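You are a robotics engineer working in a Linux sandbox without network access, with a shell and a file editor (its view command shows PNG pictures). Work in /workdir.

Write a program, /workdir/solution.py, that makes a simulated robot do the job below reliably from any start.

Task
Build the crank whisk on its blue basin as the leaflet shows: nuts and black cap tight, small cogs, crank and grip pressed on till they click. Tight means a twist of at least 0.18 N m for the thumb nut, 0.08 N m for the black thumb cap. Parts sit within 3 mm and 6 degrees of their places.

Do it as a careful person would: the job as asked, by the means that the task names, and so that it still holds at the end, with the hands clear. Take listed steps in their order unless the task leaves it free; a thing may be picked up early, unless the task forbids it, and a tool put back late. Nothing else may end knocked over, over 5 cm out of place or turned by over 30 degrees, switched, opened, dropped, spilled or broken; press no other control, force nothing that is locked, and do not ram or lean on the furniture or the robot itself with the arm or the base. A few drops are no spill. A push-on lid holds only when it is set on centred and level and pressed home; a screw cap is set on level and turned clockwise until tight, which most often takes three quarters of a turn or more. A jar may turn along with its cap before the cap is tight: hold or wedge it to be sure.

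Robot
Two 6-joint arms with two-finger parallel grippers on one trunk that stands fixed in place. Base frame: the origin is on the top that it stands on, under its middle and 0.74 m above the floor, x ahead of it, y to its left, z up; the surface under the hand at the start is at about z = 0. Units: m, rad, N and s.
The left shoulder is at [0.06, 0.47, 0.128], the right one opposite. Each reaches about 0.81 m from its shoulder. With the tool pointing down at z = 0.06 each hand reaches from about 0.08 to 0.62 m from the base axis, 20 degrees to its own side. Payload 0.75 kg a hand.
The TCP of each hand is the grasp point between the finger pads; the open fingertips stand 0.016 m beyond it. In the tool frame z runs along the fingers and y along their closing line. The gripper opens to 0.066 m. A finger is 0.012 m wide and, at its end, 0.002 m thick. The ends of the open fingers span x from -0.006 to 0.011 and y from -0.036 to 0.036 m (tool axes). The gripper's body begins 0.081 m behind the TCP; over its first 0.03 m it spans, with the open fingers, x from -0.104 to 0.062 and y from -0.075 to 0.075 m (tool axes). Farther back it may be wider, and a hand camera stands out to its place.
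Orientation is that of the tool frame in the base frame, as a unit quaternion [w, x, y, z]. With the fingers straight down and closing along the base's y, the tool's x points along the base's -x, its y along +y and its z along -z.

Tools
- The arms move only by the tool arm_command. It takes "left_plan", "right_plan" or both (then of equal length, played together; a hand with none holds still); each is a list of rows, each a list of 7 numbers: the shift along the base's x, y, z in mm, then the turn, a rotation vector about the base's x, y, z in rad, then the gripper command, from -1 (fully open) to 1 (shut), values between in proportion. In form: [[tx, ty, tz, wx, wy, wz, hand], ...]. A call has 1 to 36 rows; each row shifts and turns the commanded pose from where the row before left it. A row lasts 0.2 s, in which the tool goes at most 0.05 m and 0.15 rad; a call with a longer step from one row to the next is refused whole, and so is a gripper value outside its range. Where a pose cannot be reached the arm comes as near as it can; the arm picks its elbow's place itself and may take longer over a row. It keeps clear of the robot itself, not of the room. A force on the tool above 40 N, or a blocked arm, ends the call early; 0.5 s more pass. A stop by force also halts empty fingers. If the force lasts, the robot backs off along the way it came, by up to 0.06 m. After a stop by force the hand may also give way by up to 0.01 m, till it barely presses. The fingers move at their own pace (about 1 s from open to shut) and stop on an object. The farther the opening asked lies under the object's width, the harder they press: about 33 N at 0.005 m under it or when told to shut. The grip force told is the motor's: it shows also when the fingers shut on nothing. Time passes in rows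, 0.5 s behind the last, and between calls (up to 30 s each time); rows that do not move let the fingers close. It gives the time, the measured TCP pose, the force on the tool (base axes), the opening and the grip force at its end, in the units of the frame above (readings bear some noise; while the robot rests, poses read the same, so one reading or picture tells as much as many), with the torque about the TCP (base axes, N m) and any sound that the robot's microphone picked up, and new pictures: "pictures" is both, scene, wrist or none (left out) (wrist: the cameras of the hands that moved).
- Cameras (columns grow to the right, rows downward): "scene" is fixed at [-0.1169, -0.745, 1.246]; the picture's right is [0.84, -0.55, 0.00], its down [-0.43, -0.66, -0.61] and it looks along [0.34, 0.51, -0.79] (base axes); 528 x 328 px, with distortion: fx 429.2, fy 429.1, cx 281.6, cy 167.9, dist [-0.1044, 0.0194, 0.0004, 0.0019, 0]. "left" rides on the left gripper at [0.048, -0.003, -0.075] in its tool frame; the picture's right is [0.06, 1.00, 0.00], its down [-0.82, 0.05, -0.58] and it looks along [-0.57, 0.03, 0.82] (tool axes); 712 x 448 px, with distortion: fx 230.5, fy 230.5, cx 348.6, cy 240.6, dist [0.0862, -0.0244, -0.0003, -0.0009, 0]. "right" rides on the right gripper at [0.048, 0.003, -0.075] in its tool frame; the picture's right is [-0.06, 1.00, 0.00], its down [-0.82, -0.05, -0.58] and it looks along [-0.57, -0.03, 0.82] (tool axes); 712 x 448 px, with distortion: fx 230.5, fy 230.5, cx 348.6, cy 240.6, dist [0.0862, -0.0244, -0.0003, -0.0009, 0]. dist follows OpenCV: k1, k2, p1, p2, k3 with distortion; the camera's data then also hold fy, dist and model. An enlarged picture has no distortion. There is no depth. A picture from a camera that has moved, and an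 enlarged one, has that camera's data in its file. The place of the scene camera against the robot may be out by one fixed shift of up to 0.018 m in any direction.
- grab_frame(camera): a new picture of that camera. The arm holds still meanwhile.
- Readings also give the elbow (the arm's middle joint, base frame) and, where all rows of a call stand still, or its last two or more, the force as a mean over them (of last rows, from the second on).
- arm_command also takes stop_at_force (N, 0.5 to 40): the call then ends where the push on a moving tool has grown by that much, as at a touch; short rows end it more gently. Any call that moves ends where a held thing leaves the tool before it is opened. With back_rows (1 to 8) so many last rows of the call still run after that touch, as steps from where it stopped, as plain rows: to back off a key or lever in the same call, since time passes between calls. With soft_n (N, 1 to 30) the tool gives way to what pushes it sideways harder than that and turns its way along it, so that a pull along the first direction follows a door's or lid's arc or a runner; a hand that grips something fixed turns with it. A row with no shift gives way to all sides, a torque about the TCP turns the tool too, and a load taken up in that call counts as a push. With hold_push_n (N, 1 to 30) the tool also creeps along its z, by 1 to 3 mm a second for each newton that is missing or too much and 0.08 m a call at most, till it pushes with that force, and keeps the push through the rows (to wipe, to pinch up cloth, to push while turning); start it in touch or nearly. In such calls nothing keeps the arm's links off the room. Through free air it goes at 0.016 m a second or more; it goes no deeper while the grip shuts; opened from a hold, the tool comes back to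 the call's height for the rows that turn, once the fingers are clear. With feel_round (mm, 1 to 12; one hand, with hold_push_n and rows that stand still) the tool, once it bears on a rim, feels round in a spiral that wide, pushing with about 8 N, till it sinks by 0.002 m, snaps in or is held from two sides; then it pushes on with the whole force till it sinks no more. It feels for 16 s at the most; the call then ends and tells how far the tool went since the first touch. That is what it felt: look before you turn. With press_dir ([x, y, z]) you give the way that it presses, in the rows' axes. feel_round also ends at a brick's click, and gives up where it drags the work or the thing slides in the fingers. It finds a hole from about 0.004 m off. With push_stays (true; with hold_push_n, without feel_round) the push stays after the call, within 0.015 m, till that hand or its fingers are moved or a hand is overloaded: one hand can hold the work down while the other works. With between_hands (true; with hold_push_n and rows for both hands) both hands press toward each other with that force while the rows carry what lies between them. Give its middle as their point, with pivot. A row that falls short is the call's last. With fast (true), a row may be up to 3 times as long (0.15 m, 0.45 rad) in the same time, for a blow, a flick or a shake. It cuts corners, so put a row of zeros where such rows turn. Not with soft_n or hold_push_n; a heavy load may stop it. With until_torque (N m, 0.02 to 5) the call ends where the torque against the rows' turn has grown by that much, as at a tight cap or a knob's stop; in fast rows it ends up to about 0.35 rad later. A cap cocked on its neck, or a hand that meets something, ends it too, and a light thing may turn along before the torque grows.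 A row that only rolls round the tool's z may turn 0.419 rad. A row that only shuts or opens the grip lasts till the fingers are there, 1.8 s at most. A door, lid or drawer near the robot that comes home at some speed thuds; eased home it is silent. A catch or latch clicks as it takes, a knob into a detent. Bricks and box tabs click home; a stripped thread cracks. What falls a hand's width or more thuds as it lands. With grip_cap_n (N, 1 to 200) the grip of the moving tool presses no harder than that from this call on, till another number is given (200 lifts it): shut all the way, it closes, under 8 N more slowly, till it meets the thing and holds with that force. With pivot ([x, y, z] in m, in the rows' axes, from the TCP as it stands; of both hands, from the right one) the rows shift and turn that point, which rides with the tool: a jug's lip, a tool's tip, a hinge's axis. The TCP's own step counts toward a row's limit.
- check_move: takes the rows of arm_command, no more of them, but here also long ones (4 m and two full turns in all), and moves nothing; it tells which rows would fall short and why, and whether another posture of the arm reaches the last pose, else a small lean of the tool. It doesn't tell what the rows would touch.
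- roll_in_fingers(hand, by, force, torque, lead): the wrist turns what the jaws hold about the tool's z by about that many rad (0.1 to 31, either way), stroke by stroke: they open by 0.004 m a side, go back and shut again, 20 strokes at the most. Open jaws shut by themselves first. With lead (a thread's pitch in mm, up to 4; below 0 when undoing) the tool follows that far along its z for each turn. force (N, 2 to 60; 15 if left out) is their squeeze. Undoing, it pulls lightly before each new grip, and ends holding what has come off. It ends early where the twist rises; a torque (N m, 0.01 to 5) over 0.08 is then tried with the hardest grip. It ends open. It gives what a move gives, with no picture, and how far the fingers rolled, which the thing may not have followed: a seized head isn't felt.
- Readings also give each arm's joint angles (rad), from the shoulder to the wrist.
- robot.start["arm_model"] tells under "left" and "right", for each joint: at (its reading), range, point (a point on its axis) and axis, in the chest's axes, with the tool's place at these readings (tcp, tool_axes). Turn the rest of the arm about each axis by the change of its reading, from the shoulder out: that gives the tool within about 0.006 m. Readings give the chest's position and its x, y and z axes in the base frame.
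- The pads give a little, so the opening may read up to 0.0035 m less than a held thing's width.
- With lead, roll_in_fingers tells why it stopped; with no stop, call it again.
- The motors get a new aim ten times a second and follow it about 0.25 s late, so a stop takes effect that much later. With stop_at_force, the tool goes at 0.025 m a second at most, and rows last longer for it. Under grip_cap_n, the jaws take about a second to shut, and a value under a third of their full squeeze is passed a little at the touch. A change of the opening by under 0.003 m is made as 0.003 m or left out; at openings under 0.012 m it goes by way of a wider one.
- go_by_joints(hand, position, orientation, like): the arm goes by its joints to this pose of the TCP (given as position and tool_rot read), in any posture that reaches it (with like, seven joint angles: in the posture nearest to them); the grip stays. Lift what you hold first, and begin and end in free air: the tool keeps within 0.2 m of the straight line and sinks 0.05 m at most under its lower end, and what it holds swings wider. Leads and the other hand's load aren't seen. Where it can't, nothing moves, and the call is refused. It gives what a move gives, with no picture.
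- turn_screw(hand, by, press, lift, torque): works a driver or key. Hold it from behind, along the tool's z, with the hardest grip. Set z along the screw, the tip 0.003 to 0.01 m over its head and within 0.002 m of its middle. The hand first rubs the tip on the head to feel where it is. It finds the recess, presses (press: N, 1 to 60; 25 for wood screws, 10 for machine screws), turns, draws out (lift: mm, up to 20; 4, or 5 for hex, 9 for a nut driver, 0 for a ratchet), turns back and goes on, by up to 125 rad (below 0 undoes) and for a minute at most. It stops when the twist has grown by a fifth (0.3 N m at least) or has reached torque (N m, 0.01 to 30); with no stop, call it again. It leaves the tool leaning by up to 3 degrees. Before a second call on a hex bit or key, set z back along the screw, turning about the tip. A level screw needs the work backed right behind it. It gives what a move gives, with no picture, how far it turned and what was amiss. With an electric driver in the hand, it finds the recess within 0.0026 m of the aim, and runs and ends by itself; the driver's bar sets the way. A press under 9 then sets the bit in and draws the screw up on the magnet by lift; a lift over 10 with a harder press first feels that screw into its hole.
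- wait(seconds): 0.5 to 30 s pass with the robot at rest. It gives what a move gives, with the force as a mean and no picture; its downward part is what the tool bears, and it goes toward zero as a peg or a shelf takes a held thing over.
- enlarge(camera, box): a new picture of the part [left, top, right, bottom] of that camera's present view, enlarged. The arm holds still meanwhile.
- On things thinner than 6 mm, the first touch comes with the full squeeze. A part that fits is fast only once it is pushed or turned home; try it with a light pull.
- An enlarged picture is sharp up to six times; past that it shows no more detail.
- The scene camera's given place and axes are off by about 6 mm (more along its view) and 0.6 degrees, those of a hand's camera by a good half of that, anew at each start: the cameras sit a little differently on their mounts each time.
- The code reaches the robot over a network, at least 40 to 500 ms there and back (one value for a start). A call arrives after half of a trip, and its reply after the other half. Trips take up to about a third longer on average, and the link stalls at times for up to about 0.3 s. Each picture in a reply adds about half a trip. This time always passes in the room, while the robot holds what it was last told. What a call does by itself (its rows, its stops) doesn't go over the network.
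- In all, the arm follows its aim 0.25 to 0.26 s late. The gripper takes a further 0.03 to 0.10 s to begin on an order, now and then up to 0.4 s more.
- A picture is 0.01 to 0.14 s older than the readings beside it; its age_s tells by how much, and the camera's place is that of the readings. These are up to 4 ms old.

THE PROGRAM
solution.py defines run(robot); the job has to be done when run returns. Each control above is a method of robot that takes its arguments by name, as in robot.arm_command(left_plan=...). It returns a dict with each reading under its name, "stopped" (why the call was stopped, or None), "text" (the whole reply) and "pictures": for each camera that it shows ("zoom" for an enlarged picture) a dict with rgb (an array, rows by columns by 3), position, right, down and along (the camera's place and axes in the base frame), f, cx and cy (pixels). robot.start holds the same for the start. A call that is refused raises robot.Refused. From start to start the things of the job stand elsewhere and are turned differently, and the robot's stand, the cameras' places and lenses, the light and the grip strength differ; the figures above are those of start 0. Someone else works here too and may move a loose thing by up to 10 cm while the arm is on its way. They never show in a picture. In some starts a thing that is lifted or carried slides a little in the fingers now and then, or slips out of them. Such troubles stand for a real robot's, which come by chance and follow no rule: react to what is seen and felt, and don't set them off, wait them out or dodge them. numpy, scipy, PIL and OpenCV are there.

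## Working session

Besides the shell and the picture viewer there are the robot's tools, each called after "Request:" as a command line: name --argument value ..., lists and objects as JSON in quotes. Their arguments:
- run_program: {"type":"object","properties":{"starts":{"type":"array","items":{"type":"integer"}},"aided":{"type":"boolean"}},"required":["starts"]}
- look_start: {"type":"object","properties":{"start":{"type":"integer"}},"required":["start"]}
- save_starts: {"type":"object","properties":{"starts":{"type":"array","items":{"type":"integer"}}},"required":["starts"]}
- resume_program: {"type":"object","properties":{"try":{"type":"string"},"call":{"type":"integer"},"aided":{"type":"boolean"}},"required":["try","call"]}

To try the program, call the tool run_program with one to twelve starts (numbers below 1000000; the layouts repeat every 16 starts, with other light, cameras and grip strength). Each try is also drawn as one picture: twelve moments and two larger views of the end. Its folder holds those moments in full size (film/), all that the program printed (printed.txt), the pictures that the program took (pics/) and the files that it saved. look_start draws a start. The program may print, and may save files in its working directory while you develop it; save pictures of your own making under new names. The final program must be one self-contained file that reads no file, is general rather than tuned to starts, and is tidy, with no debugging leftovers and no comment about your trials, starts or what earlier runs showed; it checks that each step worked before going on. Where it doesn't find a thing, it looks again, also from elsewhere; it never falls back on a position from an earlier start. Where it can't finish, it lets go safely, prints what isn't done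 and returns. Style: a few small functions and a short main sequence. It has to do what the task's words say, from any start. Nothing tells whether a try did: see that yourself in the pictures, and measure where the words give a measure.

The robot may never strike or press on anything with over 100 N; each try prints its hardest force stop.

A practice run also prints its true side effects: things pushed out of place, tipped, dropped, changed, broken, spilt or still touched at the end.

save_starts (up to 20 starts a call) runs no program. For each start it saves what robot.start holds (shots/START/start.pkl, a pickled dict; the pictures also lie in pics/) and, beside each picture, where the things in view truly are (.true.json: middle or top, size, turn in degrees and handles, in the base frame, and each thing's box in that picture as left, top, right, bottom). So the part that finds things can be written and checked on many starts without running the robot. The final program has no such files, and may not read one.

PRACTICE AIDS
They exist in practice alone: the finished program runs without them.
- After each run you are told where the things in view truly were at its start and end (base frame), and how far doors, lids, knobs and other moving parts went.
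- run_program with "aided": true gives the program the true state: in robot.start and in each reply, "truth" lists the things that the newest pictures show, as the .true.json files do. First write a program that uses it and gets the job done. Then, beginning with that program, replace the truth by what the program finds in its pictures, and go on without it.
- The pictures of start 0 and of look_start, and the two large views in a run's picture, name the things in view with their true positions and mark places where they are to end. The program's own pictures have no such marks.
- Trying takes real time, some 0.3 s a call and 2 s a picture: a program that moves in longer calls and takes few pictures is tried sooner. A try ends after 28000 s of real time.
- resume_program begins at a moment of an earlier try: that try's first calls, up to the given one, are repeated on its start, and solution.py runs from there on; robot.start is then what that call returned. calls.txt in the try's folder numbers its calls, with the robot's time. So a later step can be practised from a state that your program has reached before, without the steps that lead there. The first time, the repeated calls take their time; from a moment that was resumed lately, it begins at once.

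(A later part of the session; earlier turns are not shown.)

```bash
cd /workdir; wc -c dev/{core,arm,parts,move,see,work,find,plan,act,main}.py; cat dev/main.py dev/act.py
```

```text
12661 dev/core.py
11093 dev/arm.py
 8713 dev/parts.py
 6914 dev/move.py
 4093 dev/see.py
 5465 dev/work.py
 9991 dev/find.py
 4893 dev/plan.py
14372 dev/act.py
 2678 dev/main.py
80873 total
from act import *  # DEV

# ---------------------------------------------------------------- the job

def get_ready(shop):
    for arm in shop.arms:
        arm.park()
    for arm in shop.arms[::-1]:
        get_bearings(arm)
        arm.park()
    find_leaflet(shop)
    checkpoint(shop, 'calibrated')  # DEV

def install(shop, kind, seat):
    """Put a part of this kind on the seat, unless a mishap has left one there, and make it fast."""
    part = (shop.chance or shop.lacks(kind)) and left_on(shop, kind, seat) or bring(shop, kind, seat)
    if kind.rest and not part.fast:
        checkpoint(shop, 'set ' + kind.name)  # DEV
        (tighten if kind.torque else press)(shop, part)
    part.T[:3, 3], part.fast = shop.place(kind, seat)[:3, 3], True

def recover(shop):
    """After a mishap: make sure of the whisk, and get both hands empty and clear."""
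    busy = max(shop.arms, key=lambda arm: norm(arm.q - PARKED))
    busy.relax()
    busy.stay(4)
    if busy.part and busy.width < 3:
        shop.lose(busy.part)
        busy.part = None
    if not busy.part:
        let_go(busy)
    elif norm(busy.part.middle[:2] - shop.basin.middle[:2]) < 120:
        busy.follow(hoist(busy, busy.tool(), busy.tool()[2, 3] + np.linspace(0, busy.part.kind.clear, 6)), .4)
    find_whisk(shop, busy)
    if busy.part:
        put_down(shop, busy, nearest_layby(shop, busy))

def persist(shop, step, *args):
    """Do a step; after a mishap, put things right and try again a little differently."""
    for attempt in range(8):
        shop.chance = min(attempt, 4)
        try:
            if attempt:
                recover(shop)
            return step(shop, *args)
        except shop.mishaps as mishap:
            why = mishap
            log('FAILED', step.__name__, repr(why), shop.arms[0].robot.t, 'call', shop.arms[0].robot.n, '' if isinstance(why, Failed) else traceback.format_exc())  # DEV
    raise Failed(why)

def withdraw(shop):
    for arm in shop.arms:
        park(shop, arm)

def run(robot):
    shop = Shop(robot)
    todo = [(kind, seat) for kind in STEPS for seat in kind.seats]
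    try:
        get_ready(shop)
        persist(shop, search, *STEPS)
        for kind, seat in list(todo):
            persist(shop, install, kind, seat)
            todo.pop(0)
        persist(shop, align_crank)
        persist(shop, withdraw)
        print('The whisk is built.')
    except shop.mishaps as why:
        print(f'Stopped: {why}. Not done:', ', '.join(kind.name for kind, _ in todo) or 'the last check')
        with suppress(*shop.mishaps):
            if all(arm.sightings for arm in shop.arms):
                recover(shop)
                withdraw(shop)
from plan import *  # DEV

# ---------------------------------------------------------------- fine moves

def aim(arm, held, goal, above, tolerance, span=10):
    """Stand so that a dip of the shoulder brings the pose `held`, which rides with the tool, down to the goal.

    The big joints stick and jump by millimetres, so the wrist makes up for what they leave."""
    def miss(q):
        return gap(arm.tool(q) @ held, goal)[..., [0, 1, 2, 5]] * [1, 1, 1, span]

    ideal, free, lever = arm.joints(goal @ inv(held)), np.r_[[SHOULDER], WRIST], arm.lever(arm.tool())
    for k in range(9):
        dipped = np.where(abs(ideal - arm.q) > [2.5 / lever, 9, .01, 9, 9, 9], ideal, arm.q)
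        for _ in range(3):
            J = (miss(dipped + 1e-4 * free) - miss(dipped)).T * 1e4
            dipped -= np.linalg.solve(J.T @ J + 25 * np.eye(4), J.T @ miss(dipped)) @ free
        rise = (dipped[1] - arm.q[1]) * lever - above
        level = abs(rise) < 1.2 + above / 6 + k / 8 or rise > 0 and lead(arm) > 4
        left = norm(miss(np.r_[arm.q[0], dipped[1], arm.q[2:]])[[0, 1, 3]])
        if level and left < tolerance * (1 + k / 8) or k == 8:
            break
        arm.follow([np.r_[dipped[0], arm.q[1] + (not level) * rise / lever, dipped[2:]]], .3)
    log('    aim', k, left, 'above', miss(arm.q)[2])  # DEV

def dip(arm, by):
    """Lower the tool by the shoulder alone."""
    arm.follow([arm.q + SHOULDER * by / arm.lever(arm.tool())], .1)

def lead(arm):
    """How far (mrad) the shoulder is held back from its command: over 2, the tool bears on something."""
    return 1000 * (arm.order - arm.q)[1]

def wiggle(arm, goal, radius, span):
    """Circle the held part about the goal's axis by the wrist alone, so that the arm keeps bearing down."""
    def miss(q):
        return gap(arm.tool(q) @ arm.held, goal)[..., [0, 1, 5]] * [1, 1, span]

    J = (miss(arm.q + 1e-4 * WRIST) - miss(arm.q)).T * 1e4
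    t = np.linspace(0, 4 * np.pi, 17)
    circle = radius * np.c_[np.cos(t), np.sin(t), np.sin(1.5 * t) * .7] * (t < t[-1])[:, None]
    path = arm.q + np.linalg.solve(J.T @ J + 25 * np.eye(3), J.T @ (circle - np.clip(miss(arm.q), -2, 2)).T).T @ WRIST
    arm.follow(path, .12)

# ---------------------------------------------------------------- taking and setting down

def come_to(shop, arm, part, G, opening):
    """Bring the open jaws to the pose G on the part."""
    arm.opening, planned = min(opening, OPEN), part.T @ G @ pose(PAD)

    def grasp():
        now = part.T @ G @ pose(PAD)
        if norm(gap(now, planned)[3:5]) > .16:
            raise Failed(f'the {part.kind.name} lies otherwise than it seemed')
        return pose(now[:3, 3], about(Z, gap(now, planned)[5]) @ planned[:3, :3]) @ pose(-PAD)

    travel(shop, arm, grasp() @ pose(Z * -40))
    for reach, back in ((12, 22), (2, 2)):
        if part.seat is not None:
            check_base(shop, arm, part.kind, 4)
        check(shop, arm, part, reach if part.seat is None else 2)
        arm.slide(grasp() @ pose(Z * -back), .4)
    aim(arm, pose(PAD), grasp() @ pose(PAD), 0, 1.3, part.kind.radius / 2)
    if lead(arm) > 4:
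        arm.relax()

def take(shop, arm, part, G, width):
    come_to(shop, arm, part, G, width + 2 * ROOM)
    held = inv(arm.tool()) @ part.T
    arm.set_jaws(0)
    log('  width', arm.width, arm.reply[arm.side + '_grasp_force'], 'held0', held[:3, 3])  # DEV
    if abs(arm.width - width + 2) > 4:
        raise Failed(f'the {part.kind.name} is not well in the hand')
    arm.part, arm.held, arm.clicked = part, held, False
    arm.slide(raised(arm.tool(), 30), .4)
    check_hand(shop, arm, 4)

def let_go(arm):
    arm.part = None
    arm.set_jaws(max(arm.width + 10, 15))
    arm.relax()
    arm.slide(arm.tool() @ pose(Z * -35), .4)

def put_down(shop, arm, place):
    """Leave the held part on the table. How it then lies has to be seen anew."""
    part = arm.part
    travel(shop, arm, raised(place, 20) @ inv(arm.held))
    arm.slide(raised(place, 7) @ inv(arm.held), .3)
    for _ in range(4):
        if lead(arm) < 2:
            dip(arm, 4)
    log('  put down', gap(part.T, place) * [1, 1, 1, 57, 57, 57], lead(arm))  # DEV
    let_go(arm)
    shop.lose(part)

def lower(arm, goal, span):
    """Let the held part down over its pin. Tells whether it came to rest in its place.

    Where it catches, it is wiggled, or lifted and tried a little to one side."""
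    kind, catches, lowest, bias = arm.part.kind, 0, np.inf, 0 * X
    for _ in range(60):
        height = (arm.part.T - goal)[2, 3]
        if height < lowest - 3:
            catches, lowest = 0, height
        bears = lead(arm) > 2 + 2 * (catches % 2)
        log('  lower', catches, gap(arm.part.T, goal) * [1, 1, 1, 57, 57, 57], 'lead', ((arm.order - arm.q) * 1000).round())  # DEV
        if height < kind.rest + 2.5 * bears or catches == 8:
            return catches < 8
        catches += bears
        if bears and catches % 2:
            wiggle(arm, goal, .7 + .2 * catches, span)
        elif bears:
            arm.relax()
            bias = about(Z, 1.2 * catches) @ X * 1.2
            aim(arm, arm.held, pose(bias + height * Z) @ goal, 4, .7, span)
        else:
            if kind.rest + 5 < height < kind.narrow - 8 and not catches:
                aim(arm, arm.held, pose(bias + (height - 4) * Z) @ goal, 4, 1.2, span)
            dip(arm, 4)
    return False

def set_on(shop, arm, seat):
    """Bring the held part over its seat and let it down there."""
    part = arm.part
    kind, span = part.kind, part.kind.radius * (not part.kind.round) + 10

    def over(height, aside=0):
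        return shop.place(kind, seat) @ pose([aside, 0, height])

    top = max(p.dots[:, 2].max() for p in shop.fitted()) - over(0)[2, 3]
    travel(shop, arm, over(max(top + 10, kind.clear), kind.aside) @ inv(arm.held))
    check_hand(shop, arm, 4)
    check_base(shop, arm, kind, 6)
    arm.slide(over(kind.clear, kind.aside) @ inv(arm.held), .5)
    for _ in range(3):
        arm.slide(over(kind.narrow + 8) @ inv(arm.held), .3)
        check_hand(shop, arm, 2)
        check_base(shop, arm, kind, 3)
        aim(arm, arm.held, over(kind.narrow), 5, .7, span)
        if lower(arm, over(0), span):
            if not arm.clicked:
                check_hand(shop, arm, 3)
            log('  on', gap(part.T, over(0)) * [1, 1, 1, 57, 57, 57])  # DEV
            if arm.clicked or (part.T - over(0))[2, 3] < kind.rest + 4:
                return
        arm.relax()
        arm.slide(raised(arm.tool(), (over(kind.narrow + 10) - part.T)[2, 3]), .3)
        check_hand(shop, arm, 4)
    raise Failed(f'the {kind.name} does not go on')

def height_on(shop, arm, part):
    """Look at a part on its seat. Gives how far it still has to go down."""
    check_base(shop, arm, part.kind, 6)
    check(shop, arm, part, 4)
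    place = shop.place(part.kind, part.seat)
    off = gap(part.T, place)
    log('  seated', off * [1, 1, 1, 57, 57, 57], 'basin', gap(shop.basin.T, pose(Z * 12))[[0, 1, 5]] * [1, 1, 57])  # DEV
    if norm(off[:2]) > 3 or not -4 < off[2] < part.kind.rest + 3 or norm(off[3:5]) > .15:
        part.seat = None
        raise Failed(f'the {part.kind.name} is not in its place')
    part.T = pose(part.middle, swung(place, off[5] * (part.kind is CRANK))[:3, :3]) @ pose(-part.kind.middle)
    return off[2]

def left_on(shop, kind, seat):
    """The part that a mishap has left on this seat, if any. One that the table does not show is sought there too."""
    search(shop, kind)
    known = [p for p in shop.fitted(kind) if not p.fast]
    part, = known or [Part(kind, raised(shop.place(kind, seat), kind.rest / 2), seat)]
    arm = shop.arms[int(part.middle[1] < 0)]
    if known or shop.lacks(kind):
        overlook(shop, arm, part.middle, 190 + kind.radius)
        if not known and observe_whisk(shop, arm, 6) and observe(shop, arm, part, 5, 180) > .52:
            shop.parts.append(part)
    if part in shop.parts:
        height_on(shop, arm, part)
        return part

def bring(shop, kind, seat):
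    """Bring a part of this kind onto the seat, by way of the table where it cannot go there at once."""
    for _ in range(5):
        if not shop.loose(kind):
            raise Failed(f'no {kind.name} is to be found')
        goal = shop.place(kind, seat)
        (cost, arm, G, width, place, direct), part = min(((route(shop, p, goal), p) for p in shop.loose(kind)), key=lambda r: r[0][0])
        if cost > 1e3:
            shop.lose(part)
            raise Failed(f'the {kind.name} cannot be taken as it lies')
        take(shop, arm, part, G, width)
        place = swung(place, spin(G @ arm.held, pose()) * kind.round)
        if direct:
            set_on(shop, arm, seat @ inv(goal) @ place)
            let_go(arm)
            part.T, part.seat = raised(shop.place(kind, seat), kind.rest * (not arm.clicked)), seat
            part.fast = height_on(shop, arm, part) < 2 and arm.clicked
            return part
        put_down(shop, arm, place)
        search(shop, kind)
    raise Failed(f'the {kind.name} does not come to lie well')

# ---------------------------------------------------------------- pressing and screwing

def press(shop, part):
    """Push the part down with both fingertips till it clicks."""
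    kind, (top, width) = part.kind, part.kind.crown
    G = tool_at(Z * (top + 8), ANY_WAY, np.arange(-25, 26, 5))[None]
    cost = shop.vary(np.array([effort(arm, part.T @ G, np.array([width]), shop.cloud(part), 35) for arm in shop.arms]))
    a, _, k = np.unravel_index(np.argmin(cost + 30 * (1 + G[..., 2, 2])), cost.shape)
    arm = shop.arms[a]
    log('PRESS', kind.name, arm.side, G[0, k, :3, 2], cost[a, 0, k])  # DEV
    come_to(shop, arm, part, G[0, k], width)
    arm.clicked = False
    for force in (12, 22, 30):
        if not arm.clicked:
            arm.stay(7, hold_push_n=force, press_dir=[0, 0, -1])
            log('  press', force, arm.clicked, arm.reply[arm.side + '_force'], (inv(part.T) @ arm.tool() @ pose(PAD))[:3, 3])  # DEV
    arm.relax()
    arm.slide(arm.tool() @ pose(Z * -35), .4)
    part.T = raised(part.T, (shop.place(kind, part.seat) - part.T)[2, 3] * arm.clicked)
    if height_on(shop, arm, part) > (3 if arm.clicked else 1.2):
        raise Failed(f'the {kind.name} does not click home')

def strokes(shop, part):
    """The arm that can turn the part best, and the tool's poses over one stroke, counted from the part's foot."""
    (point, width, *_), options = part.kind.holds[0], []
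    for arm in shop.arms:
        for lean in np.radians([0, 6, 9, 12, 15, 18, 22]):
            swings = np.linspace(2.5, -2.5, 41)
            G = pose(point, about(Z, arm.heading(part.middle) + swings) @ about(Y, -lean) @ DOWN) @ pose(Z * -PAD[2])
            T = pose(part.T[:3, 3]) @ G
            good = (arm.slack(T) > .2) & (hand(width + 8).clearance(T, shop.cloud(part)) > 1)
            reach = int(np.cumprod(good[20:] & good[20::-1]).sum())
            options.append((shop.vary(reach - 12 * lean), arm, G[21 - reach:20 + reach]))
    return max(options, key=lambda option: option[0])[1:]

def twist(arm, torque):
    """Roll the hand on in small steps. Tells whether the part bears well over that torque, the wrist's friction aside."""
    arm.relax()
    felt = []
    for _ in range(14):
        arm.follow([arm.q + ROLL * .025], .2)
        log('    twist', arm.q[5], (arm.order - arm.q)[5], arm.reply[arm.side + '_wrist_torque'])  # DEV
        felt.append(arm.reply[arm.side + '_wrist_torque'][2] - torque)
        if felt[-1] > torque + .08 or np.sum(np.greater(felt, .12)) == 3:
            return True
    return False

def tighten(shop, part):
    """Turn the part clockwise, stroke by stroke, till it is tight."""
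    arm, G = strokes(shop, part)
    kind, width, upright = part.kind, part.kind.holds[0][1], G[0, 2, 2] < -.9999
    log('TIGHTEN', arm.side, len(G), G[0, :3, 2])  # DEV
    come_to(shop, arm, part, inv(part.T) @ pose(part.T[:3, 3]) @ G[0], width + 2 * ROOM)
    for _ in range(30):
        aim(arm, pose(Z * PAD[2]), pose(part.T[:3, 3]) @ G[0] @ pose(Z * PAD[2]), 0, .8, 1)
        arm.relax()
        arm.set_jaws(0)
        path = arm.joints(pose(part.T[:3, 3]) @ G)
        path = arm.q + (path - path[0]) * (ROLL if upright else 1)
        tight = not arm.follow(path, .35 if upright else .8, until_torque=kind.torque + .03) and twist(arm, kind.torque)
        log('  stroke', arm.q[5], arm.width, (arm.q - path[-1]) * 1000, arm.reply[arm.side + '_wrist_torque'])  # DEV
        arm.set_jaws(width + 10)
        arm.relax()
        arm.follow(path[:np.argmin(norm(path - arm.q, axis=1)) + 1][::-1])
        if height_on(shop, arm, part) < 2.5 and tight:
            return let_go(arm)
    raise Failed(f'the {kind.name} does not get tight')

def crank_angle(shop, arm):
    """Look for the grip all round the post. Gives how far the crank is turned from the line of the bridge."""
    (crank,), (grip,) = shop.fitted(CRANK), shop.fitted(GRIP)
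    overlook(shop, arm, crank.T[:3, 3], 240)
    check_base(shop, arm, CRANK, 6)
    check(shop, arm, grip, 3, [180])
    grip.T, angle = shop.place(GRIP, grip.seat), spin(crank.T, shop.place(CRANK, crank.seat))
    log('CRANK off', angle * 57, arm.side)  # DEV
    return angle

def align_crank(shop):
    """Turn the crank along the bridge, with its grip loose between the jaws."""
    (crank,), (grip,), arm = shop.fitted(CRANK), shop.fitted(GRIP), shop.arms[1]
    G = tool_at(Z * 29, [0, 180], np.arange(-30, 31, 6))
    for _ in range(8):
        angle = crank_angle(shop, arm)
        if abs(angle) < .05:
            return
        arcs = swung(crank.T, np.linspace(0, -np.clip(angle, -1, 1), 6)) @ grip.seat @ G[:, None]
        cost = shop.vary(np.array([np.maximum(strain(arm, arcs), strain(arm, raised(arcs, 35))).max(1) for arm in shop.arms]))
        a, g = np.unravel_index(cost.argmin(), cost.shape)
        arm = shop.arms[a]
        log('  swing', arm.side, cost[a, g], arcs[g, 0, :3, 2])  # DEV
        come_to(shop, arm, grip, G[g], OPEN)
        arm.set_jaws(34)
        arc = swung(shop.place(CRANK, crank.seat), np.linspace(angle, angle - np.clip(angle, -1, 1), 6)) @ grip.seat @ G[g]
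        arm.follow(arm.joints(arc), .3)
        aim(arm, pose(PAD), arc[-1] @ pose(PAD), 0, .8)
        arm.set_jaws(0)
        let_go(arm)
    raise Failed('the crank does not stay along the bridge')
```

```bash
cd /workdir; cat dev/work.py dev/move.py dev/sol_dev.py
```

```text
from see import *  # DEV

# ---------------------------------------------------------------- looking closely

SEEN = .4       # the share of a part's edges that has to show where it is taken to be
LEVEL = .01     # how far (rad) an upright part may seem tilted

def spin(T, T0):
    """How far T is turned from T0 about its own z."""
    M = T0[:3, :3].T @ T[:3, :3]
    return np.arctan2(M[1, 0] - M[0, 1], M[0, 0] + M[1, 1])

def swung(T, angle):
    """T, turned about its own z."""
    return T @ pose(R=about(Z, angle))

def shifted(view, kind, guesses, reach):
    """The guesses at a part's pose, each shifted within reach to where it matches the view best: (match, pose), best first."""
    ray = apply(guesses[0], kind.middle) - view.T[:3, 3]
    pixel = norm(ray) / view.f
    level = int(np.clip(np.log2(max(reach / 5, .5) / pixel), 1, 4))
    side = unit(np.cross(view.T[:3, 1], ray))
    shifts = grid(reach, pixel * 2 ** level) @ [side, np.cross(unit(ray), side), Z]
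    ranked = []
    for T in guesses:
        P, D = view.edges(kind.shape, T, 100)
        scores = view.match(P + shifts[:, None], D, level)
        ranked.append((scores.max(), pose(shifts[scores.argmax()]) @ T))
    return sorted(ranked, key=lambda guess: -guess[0])

def refine(view, kind, starts, reach, prior):
    """The best fit of a part from these starts, with its teeth or wires in step, and the share of its edges that show."""
    T = best_fit(kind.shape, starts, [view], max(reach / 3.5, 1), prior)[0]
    return best_fit(kind.shape, swung(T, kind.phases), [view], 1, prior)[:2]

def whereabouts(shop, part, swing):
    """Guesses at a part's pose. The crank and its grip may have swung round the post by so many degrees."""
    if part.seat is None or part.kind not in (CRANK, GRIP):
        return swung(part.T, part.kind.phases)
    post = shop.place(CRANK, CRANK.seats[0])
    return swung(post, np.radians(np.r_[0:swing:3, -swing:0:3])) @ inv(post) @ part.T

def observe(shop, arm, part, reach, swing=30):
    """Look at a part near its last pose, and note where it is. Gives the share of its edges that show, 0 if too few."""
    kind, guesses = part.kind, whereabouts(shop, part, swing)
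    up, play = (Z, LEVEL) if part is not arm.part and part.T[2, 2] > .997 else (part.T[:3, 2], .1)
    arm.settle()
    around = cube(part.middle, max(kind.radius * (kind.radius < 40) + reach + 4, 30))
    view = arm.look(np.r_[apply(guesses, kind.dots[::5]).reshape(-1, 3), around], shop.screens(part))

    def prior(T):
        off = ((T - guesses) @ pose(kind.middle))[:, :3, 3]
        return np.r_[off[norm(off, axis=1).argmin()] / reach, (T[:3, 2] - up) / play]

    T, score = refine(view, kind, [guesses[0], *(T for _, T in shifted(view, kind, guesses, reach)[:3])], reach, prior)
    log('  see', kind.name, round(score, 2), 'at', T[:3, 3], 'moved', gap(T, part.T) * [1, 1, 1, 57, 57, 57], truth_of(arm, kind, T)); keep(view, [(kind.shape, T)], kind.name.split()[-1])  # DEV
    if score < SEEN - kind.faint:
        return 0
    part.T = swung(T, -spin(T, part.T) * kind.round)
    return score

def observe_whisk(shop, arm, reach):
    """Look at the basin with what is built on it, and move all of that to where it shows. Tells whether it was seen."""
    frame, was = [p for p in shop.fitted() if p.kind in FRAME], raised(shop.basin.T, -BOARD_TOP)
    shape = Shape(*(apply(inv(was) @ p.T, body) for p in frame for body in p.kind.bodies), spacing=1.5)
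    view = arm.look(np.r_[apply(was, shape.points[::20]), cube(shop.basin.middle, 2 * reach)], shop.screens(*frame))

    def prior(T):
        return np.r_[gap(T, was)[[0, 1, 5]] * [1, 1, 500] / reach, T[2, 3] / 2, T[:2, 2] / .006]

    starts = [fit(shape, was, [view], r, prior) for r in (1, 4, 12)]
    if reach > 12:
        starts.append(spot_basin(view, shape, was[:3, 3]))
    T, score, _ = fit(shape, max(starts, key=lambda found: found[1])[0], [view], 1, prior)
    log('  see whisk', round(score, 2), 'at', T[:3, 3], 'moved', gap(T, was) * [1, 1, 1, 57, 57, 57], truth_of(arm, BASIN, raised(T, 12))); keep(view, [(shape, T)], 'whisk')  # DEV
    if score > SEEN:
        level = pose(apply(T, Z * (BOARD_TOP + RIM)) - Z * (BOARD_TOP + RIM), about(Z, spin(T, pose())))
        for part in shop.fitted():
            part.T = level @ inv(was) @ part.T
    return score > SEEN

def check(shop, arm, part, reach, swings=(30, 180)):
    """Make sure of a part that is not in the hand. A grip on its pin tells how the crank stands."""
    if not any(observe(shop, arm, part, reach, swing) for swing in swings):
        if not part.fast:
            shop.lose(part)
        raise Failed(f'the {part.kind.name} is not where it was')
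    if part in shop.fitted(GRIP):
        crank, = shop.fitted(CRANK)
        post = shop.place(CRANK, crank.seat)
        crank.T = swung(post, np.arctan2(*apply(inv(post), part.middle)[1::-1]))

def check_hand(shop, arm, reach):
    if arm.width < 3 or not observe(shop, arm, arm.part, reach):
        raise Failed(f'the {arm.part.kind.name} has slipped')
    arm.held = inv(arm.tool()) @ arm.part.T
    log('  held', arm.held[:3, 3], arm.held[:3, 2], 'width', arm.width)  # DEV

def check_base(shop, arm, kind, reach):
    """Make sure of what a part of this kind goes on."""
    if not observe_whisk(shop, arm, reach):
        raise Failed('the whisk is not where it was')
    if kind is GRIP and not shop.fitted(GRIP):
        check(shop, arm, *shop.fitted(CRANK), 2)
from parts import *  # DEV

# ---------------------------------------------------------------- the work place

class Shop:
    """The arms, and all that they know of the room."""
    def __init__(self, robot):
        self.arms = [Arm(robot, side) for side in ('left', 'right')]
        self.basin = Part(BASIN, pose(Z * BOARD_TOP), pose(), fast=True)
        self.leaflet = Part(LEAFLET, pose([283, -270, 0]))
        self.parts = [self.basin, self.leaflet, Part(STANDS, pose(Z * BOARD_TOP))]
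        self.lead = self.parts[-1].middle       # where a search begins
        self.mishaps = Failed, robot.Refused, ValueError, cv2.error
        self.chance = 0                         # how much the choices vary, so that a mishap is not repeated

    def things(self):
        """The parts, and the arms' pedestals with the mast between them."""
        feet = [(arm.base[:3, 3] + arm.errors[:3]) * [1, 1, 0] for arm in self.arms]
        return [*self.parts, *(Part(PEDESTAL, pose(foot)) for foot in feet), Part(MAST, pose(np.mean(feet, 0)))]

    def cloud(self, but=None):
        return np.float32(np.concatenate([p.dots for p in self.things() if p is not but]))

    def screens(self, part, *more):
        """What may hide some of the part."""
        return [(p.kind.shape, p.T) for p in self.parts
                if p not in (part, *more) and norm(p.middle - part.middle) < p.kind.radius + part.kind.radius + 40]

    def fitted(self, kind=None):
        return [p for p in self.parts if p.seat is not None and kind in (None, p.kind)]

    def loose(self, kind):
        return [p for p in self.parts if p.seat is None and p.kind is kind]

    def lacks(self, *kinds):
        return any(len(self.fitted(kind) + self.loose(kind)) < len(kind.seats) for kind in kinds)

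    def place(self, kind, seat):
        return self.fitted(kind.on)[0].T @ seat

    def note(self, part):
        """Note a part that was found, in place of the nearest of its kind if they have to be the same."""
        twin = min(self.loose(part.kind), key=lambda p: norm(p.middle - part.middle), default=None)
        if twin and (norm(twin.middle - part.middle) < 12 or not self.lacks(part.kind)):
            self.parts.remove(twin)
        if self.lacks(part.kind):
            self.parts.append(part)

    def lose(self, part):
        self.parts.remove(part)
        self.lead = part.middle * [1, 1, 0]

    def vary(self, cost):
        return cost + self.chance * np.random.exponential(1, np.shape(cost))

# ---------------------------------------------------------------- keeping clear

HAND_BODY = [box(-36, 36, -80, 80, -120, -76), box(30, 68, -20, 20, -110, -67),
             box(-114, -25, -38, 38, -168, -98), box(-38, 38, -38, 38, -240, -115)]
FINGER = [(-81, -29, 29, 6, 28), (-55, -29, 29, 6, 28), (-26, -17, 21, 3.5, 21), (16.3, -1.4, 9, -.2, 2), (16.3, 3, 4, .5, 1)]

def floor(P):
    return BOARD_TOP * (off_board(P) < 2)

class Hull:
    """Convex bodies that ride with the tool."""
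    def __init__(self, *bodies):
        self.corners = np.concatenate([b.reshape(-1, 3) for b in bodies])
        self.planes = [np.float32(np.unique(ConvexHull(b.reshape(-1, 3)).equations.round(3), axis=0)) for b in bodies]

    def clearance(self, T, cloud):
        """Distance from the table and from the points of the cloud, at each of the tool poses T."""
        corners = apply(T, self.corners)
        free = (corners[..., 2] - floor(corners)).min(-1)
        tree = np.ascontiguousarray(cloud[((cloud > corners.min((0, 1)) - 25) & (cloud < corners.max((0, 1)) + 25)).all(1)].T)
        for k, back in enumerate(np.float32(inv(T))):
            P = tree[:, ((tree > corners[k].min(0)[:, None] - 25) & (tree < corners[k].max(0)[:, None] + 25)).all(0)]
            P = back[:3, :3] @ P + back[:3, 3:]
            free[k] = min(free[k], *((planes[:, :3] @ P + planes[:, 3:]).max(0).min(initial=25) for planes in self.planes))
        return free

@lru_cache
def hand(width):
    return Hull(*HAND_BODY, *jaws(min(width, OPEN), FINGER))

def laden(arm):
    """The hand as it is, with what it carries."""
    load = [apply(arm.held, arm.part.kind.dots)] if arm.part else []
    return Hull(*HAND_BODY, *jaws(max(arm.width, arm.opening), FINGER), *load)

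def strain(arm, T):
    """How awkward these tool poses are for the arm: near a joint's limit, near its own foot, or leaning."""
    q = arm.joints(T)
    slack = np.concatenate([np.minimum(q - LIMITS[0], LIMITS[1] - q), standoff(q)[..., None] / 250], -1)
    lean = np.arccos(np.clip(-T[..., 2, 2], -1, 1))
    return ((np.maximum(2.5 - slack / [.1, .1, .22, .1, .15, .1, .1], 0) ** 2).sum(-1)
            + .08 * q[..., 5] ** 2 + 2 * lean ** 2 + 1e3 * (slack.min(-1) < .02))

def hoist(arm, T, heights):
    """Joint angles with the tool over T at those heights; where the arm is too short for it, the shoulder tilts it up."""
    wanted = raised(T, heights - T[2, 3])
    q = np.clip(arm.joints(wanted), *LIMITS)
    return q - np.outer((wanted - arm.tool(q))[:, 2, 3] / arm.lever(T), SHOULDER)

def clear_way(arm, T, cloud, least):
    """Joint angles along a way to T that keeps clear, and that far over its lower end. A load stays low and so cannot fall far."""
    ends = np.array([arm.tool(), T])
    low = ends[:, 2, 3].min()
    heights = np.sort(np.r_[ends[:, 2, 3], np.linspace(low, max(400, low + 60), 15)[1:]])
    q = np.linspace(*(hoist(arm, end, heights) for end in ends), 18)
    poses, (first, last) = arm.tool(q), np.searchsorted(heights, ends[:, 2, 3])
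    away = np.minimum(*(norm(gap(poses, end) * [1, 1, .3, 150, 150, 150], axis=-1) for end in (poses[0, first], poses[-1, last])))
    free = laden(arm).clearance(poses.reshape(-1, 4, 4), cloud).reshape(away.shape)
    spare = np.minimum(free - np.minimum(away / 2, 20), standoff(q))
    toll = 1 + (heights - low) / (40 if arm.part else -2000) + np.maximum(low + least - heights, 0) + 3 * np.minimum(spare, 0) ** 2
    way = cheapest(poses[..., :3, 3], toll, (0, first), (len(q) - 1, last))
    log('  travel', arm.side, T[:3, 3], 'spare', spare[way].min(), 'top', poses[way][:, 2, 3].max())  # DEV
    if spare[way].min() < min(spare[0, first], 0) - 14:
        raise Failed('no way is clear')
    return q[way][1:]

def carry(arm, T, cloud):
    """Go to T; if the arm is held up, by a higher way."""
    for least in (0, 50, 100):
        path = clear_way(arm, T, cloud, least)
        if (arm.follow(path[:-4], .6 if arm.part else 1) and arm.follow(path[-4:], .6)
                and norm(gap(arm.tool(), arm.tool(path[-1]))[:3]) < 20):
            return
    raise Failed('the arm was held up on its way')

def park(shop, arm):
    if norm(arm.q - PARKED) > .2:
        carry(arm, arm.tool(PARKED), shop.cloud(arm.part))

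def travel(shop, arm, T):
    """Go to T, with the other arm out of the way."""
    park(shop, shop.arms[arm is shop.arms[0]])
    carry(arm, T, shop.cloud(arm.part))
import sys; sys.path.insert(0, '/workdir/dev')
import main
from main import *
import traceback
def run(robot):
    if robot.start.get('truth') and robot.start.get('t', 0) < 1: STATE['start_truth'] = robot.start['truth']
    try:
        shop = restore(robot, vars(main))
        if not shop:
            shop = Shop(Spy(robot))
            get_ready(shop)
        if len(shop.parts) == 3:
            persist(shop, search, *STEPS)
            checkpoint(shop, 'searched')
        for kind in STEPS:
            for seat in kind.seats:
                if not any(np.allclose(p.seat, seat) and p.fast for p in shop.fitted(kind)):
                    log('INSTALL', kind.name, seat[:3, 3])
                    persist(shop, install, kind, seat)
                    checkpoint(shop, 'done ' + kind.name)
        persist(shop, align_crank)
        for arm in shop.arms:
            park(shop, arm)
        log('ALL DONE', shop.arms[0].robot.t)
    except Exception:
        log('GAVE UP', traceback.format_exc()); print('gave up')
```

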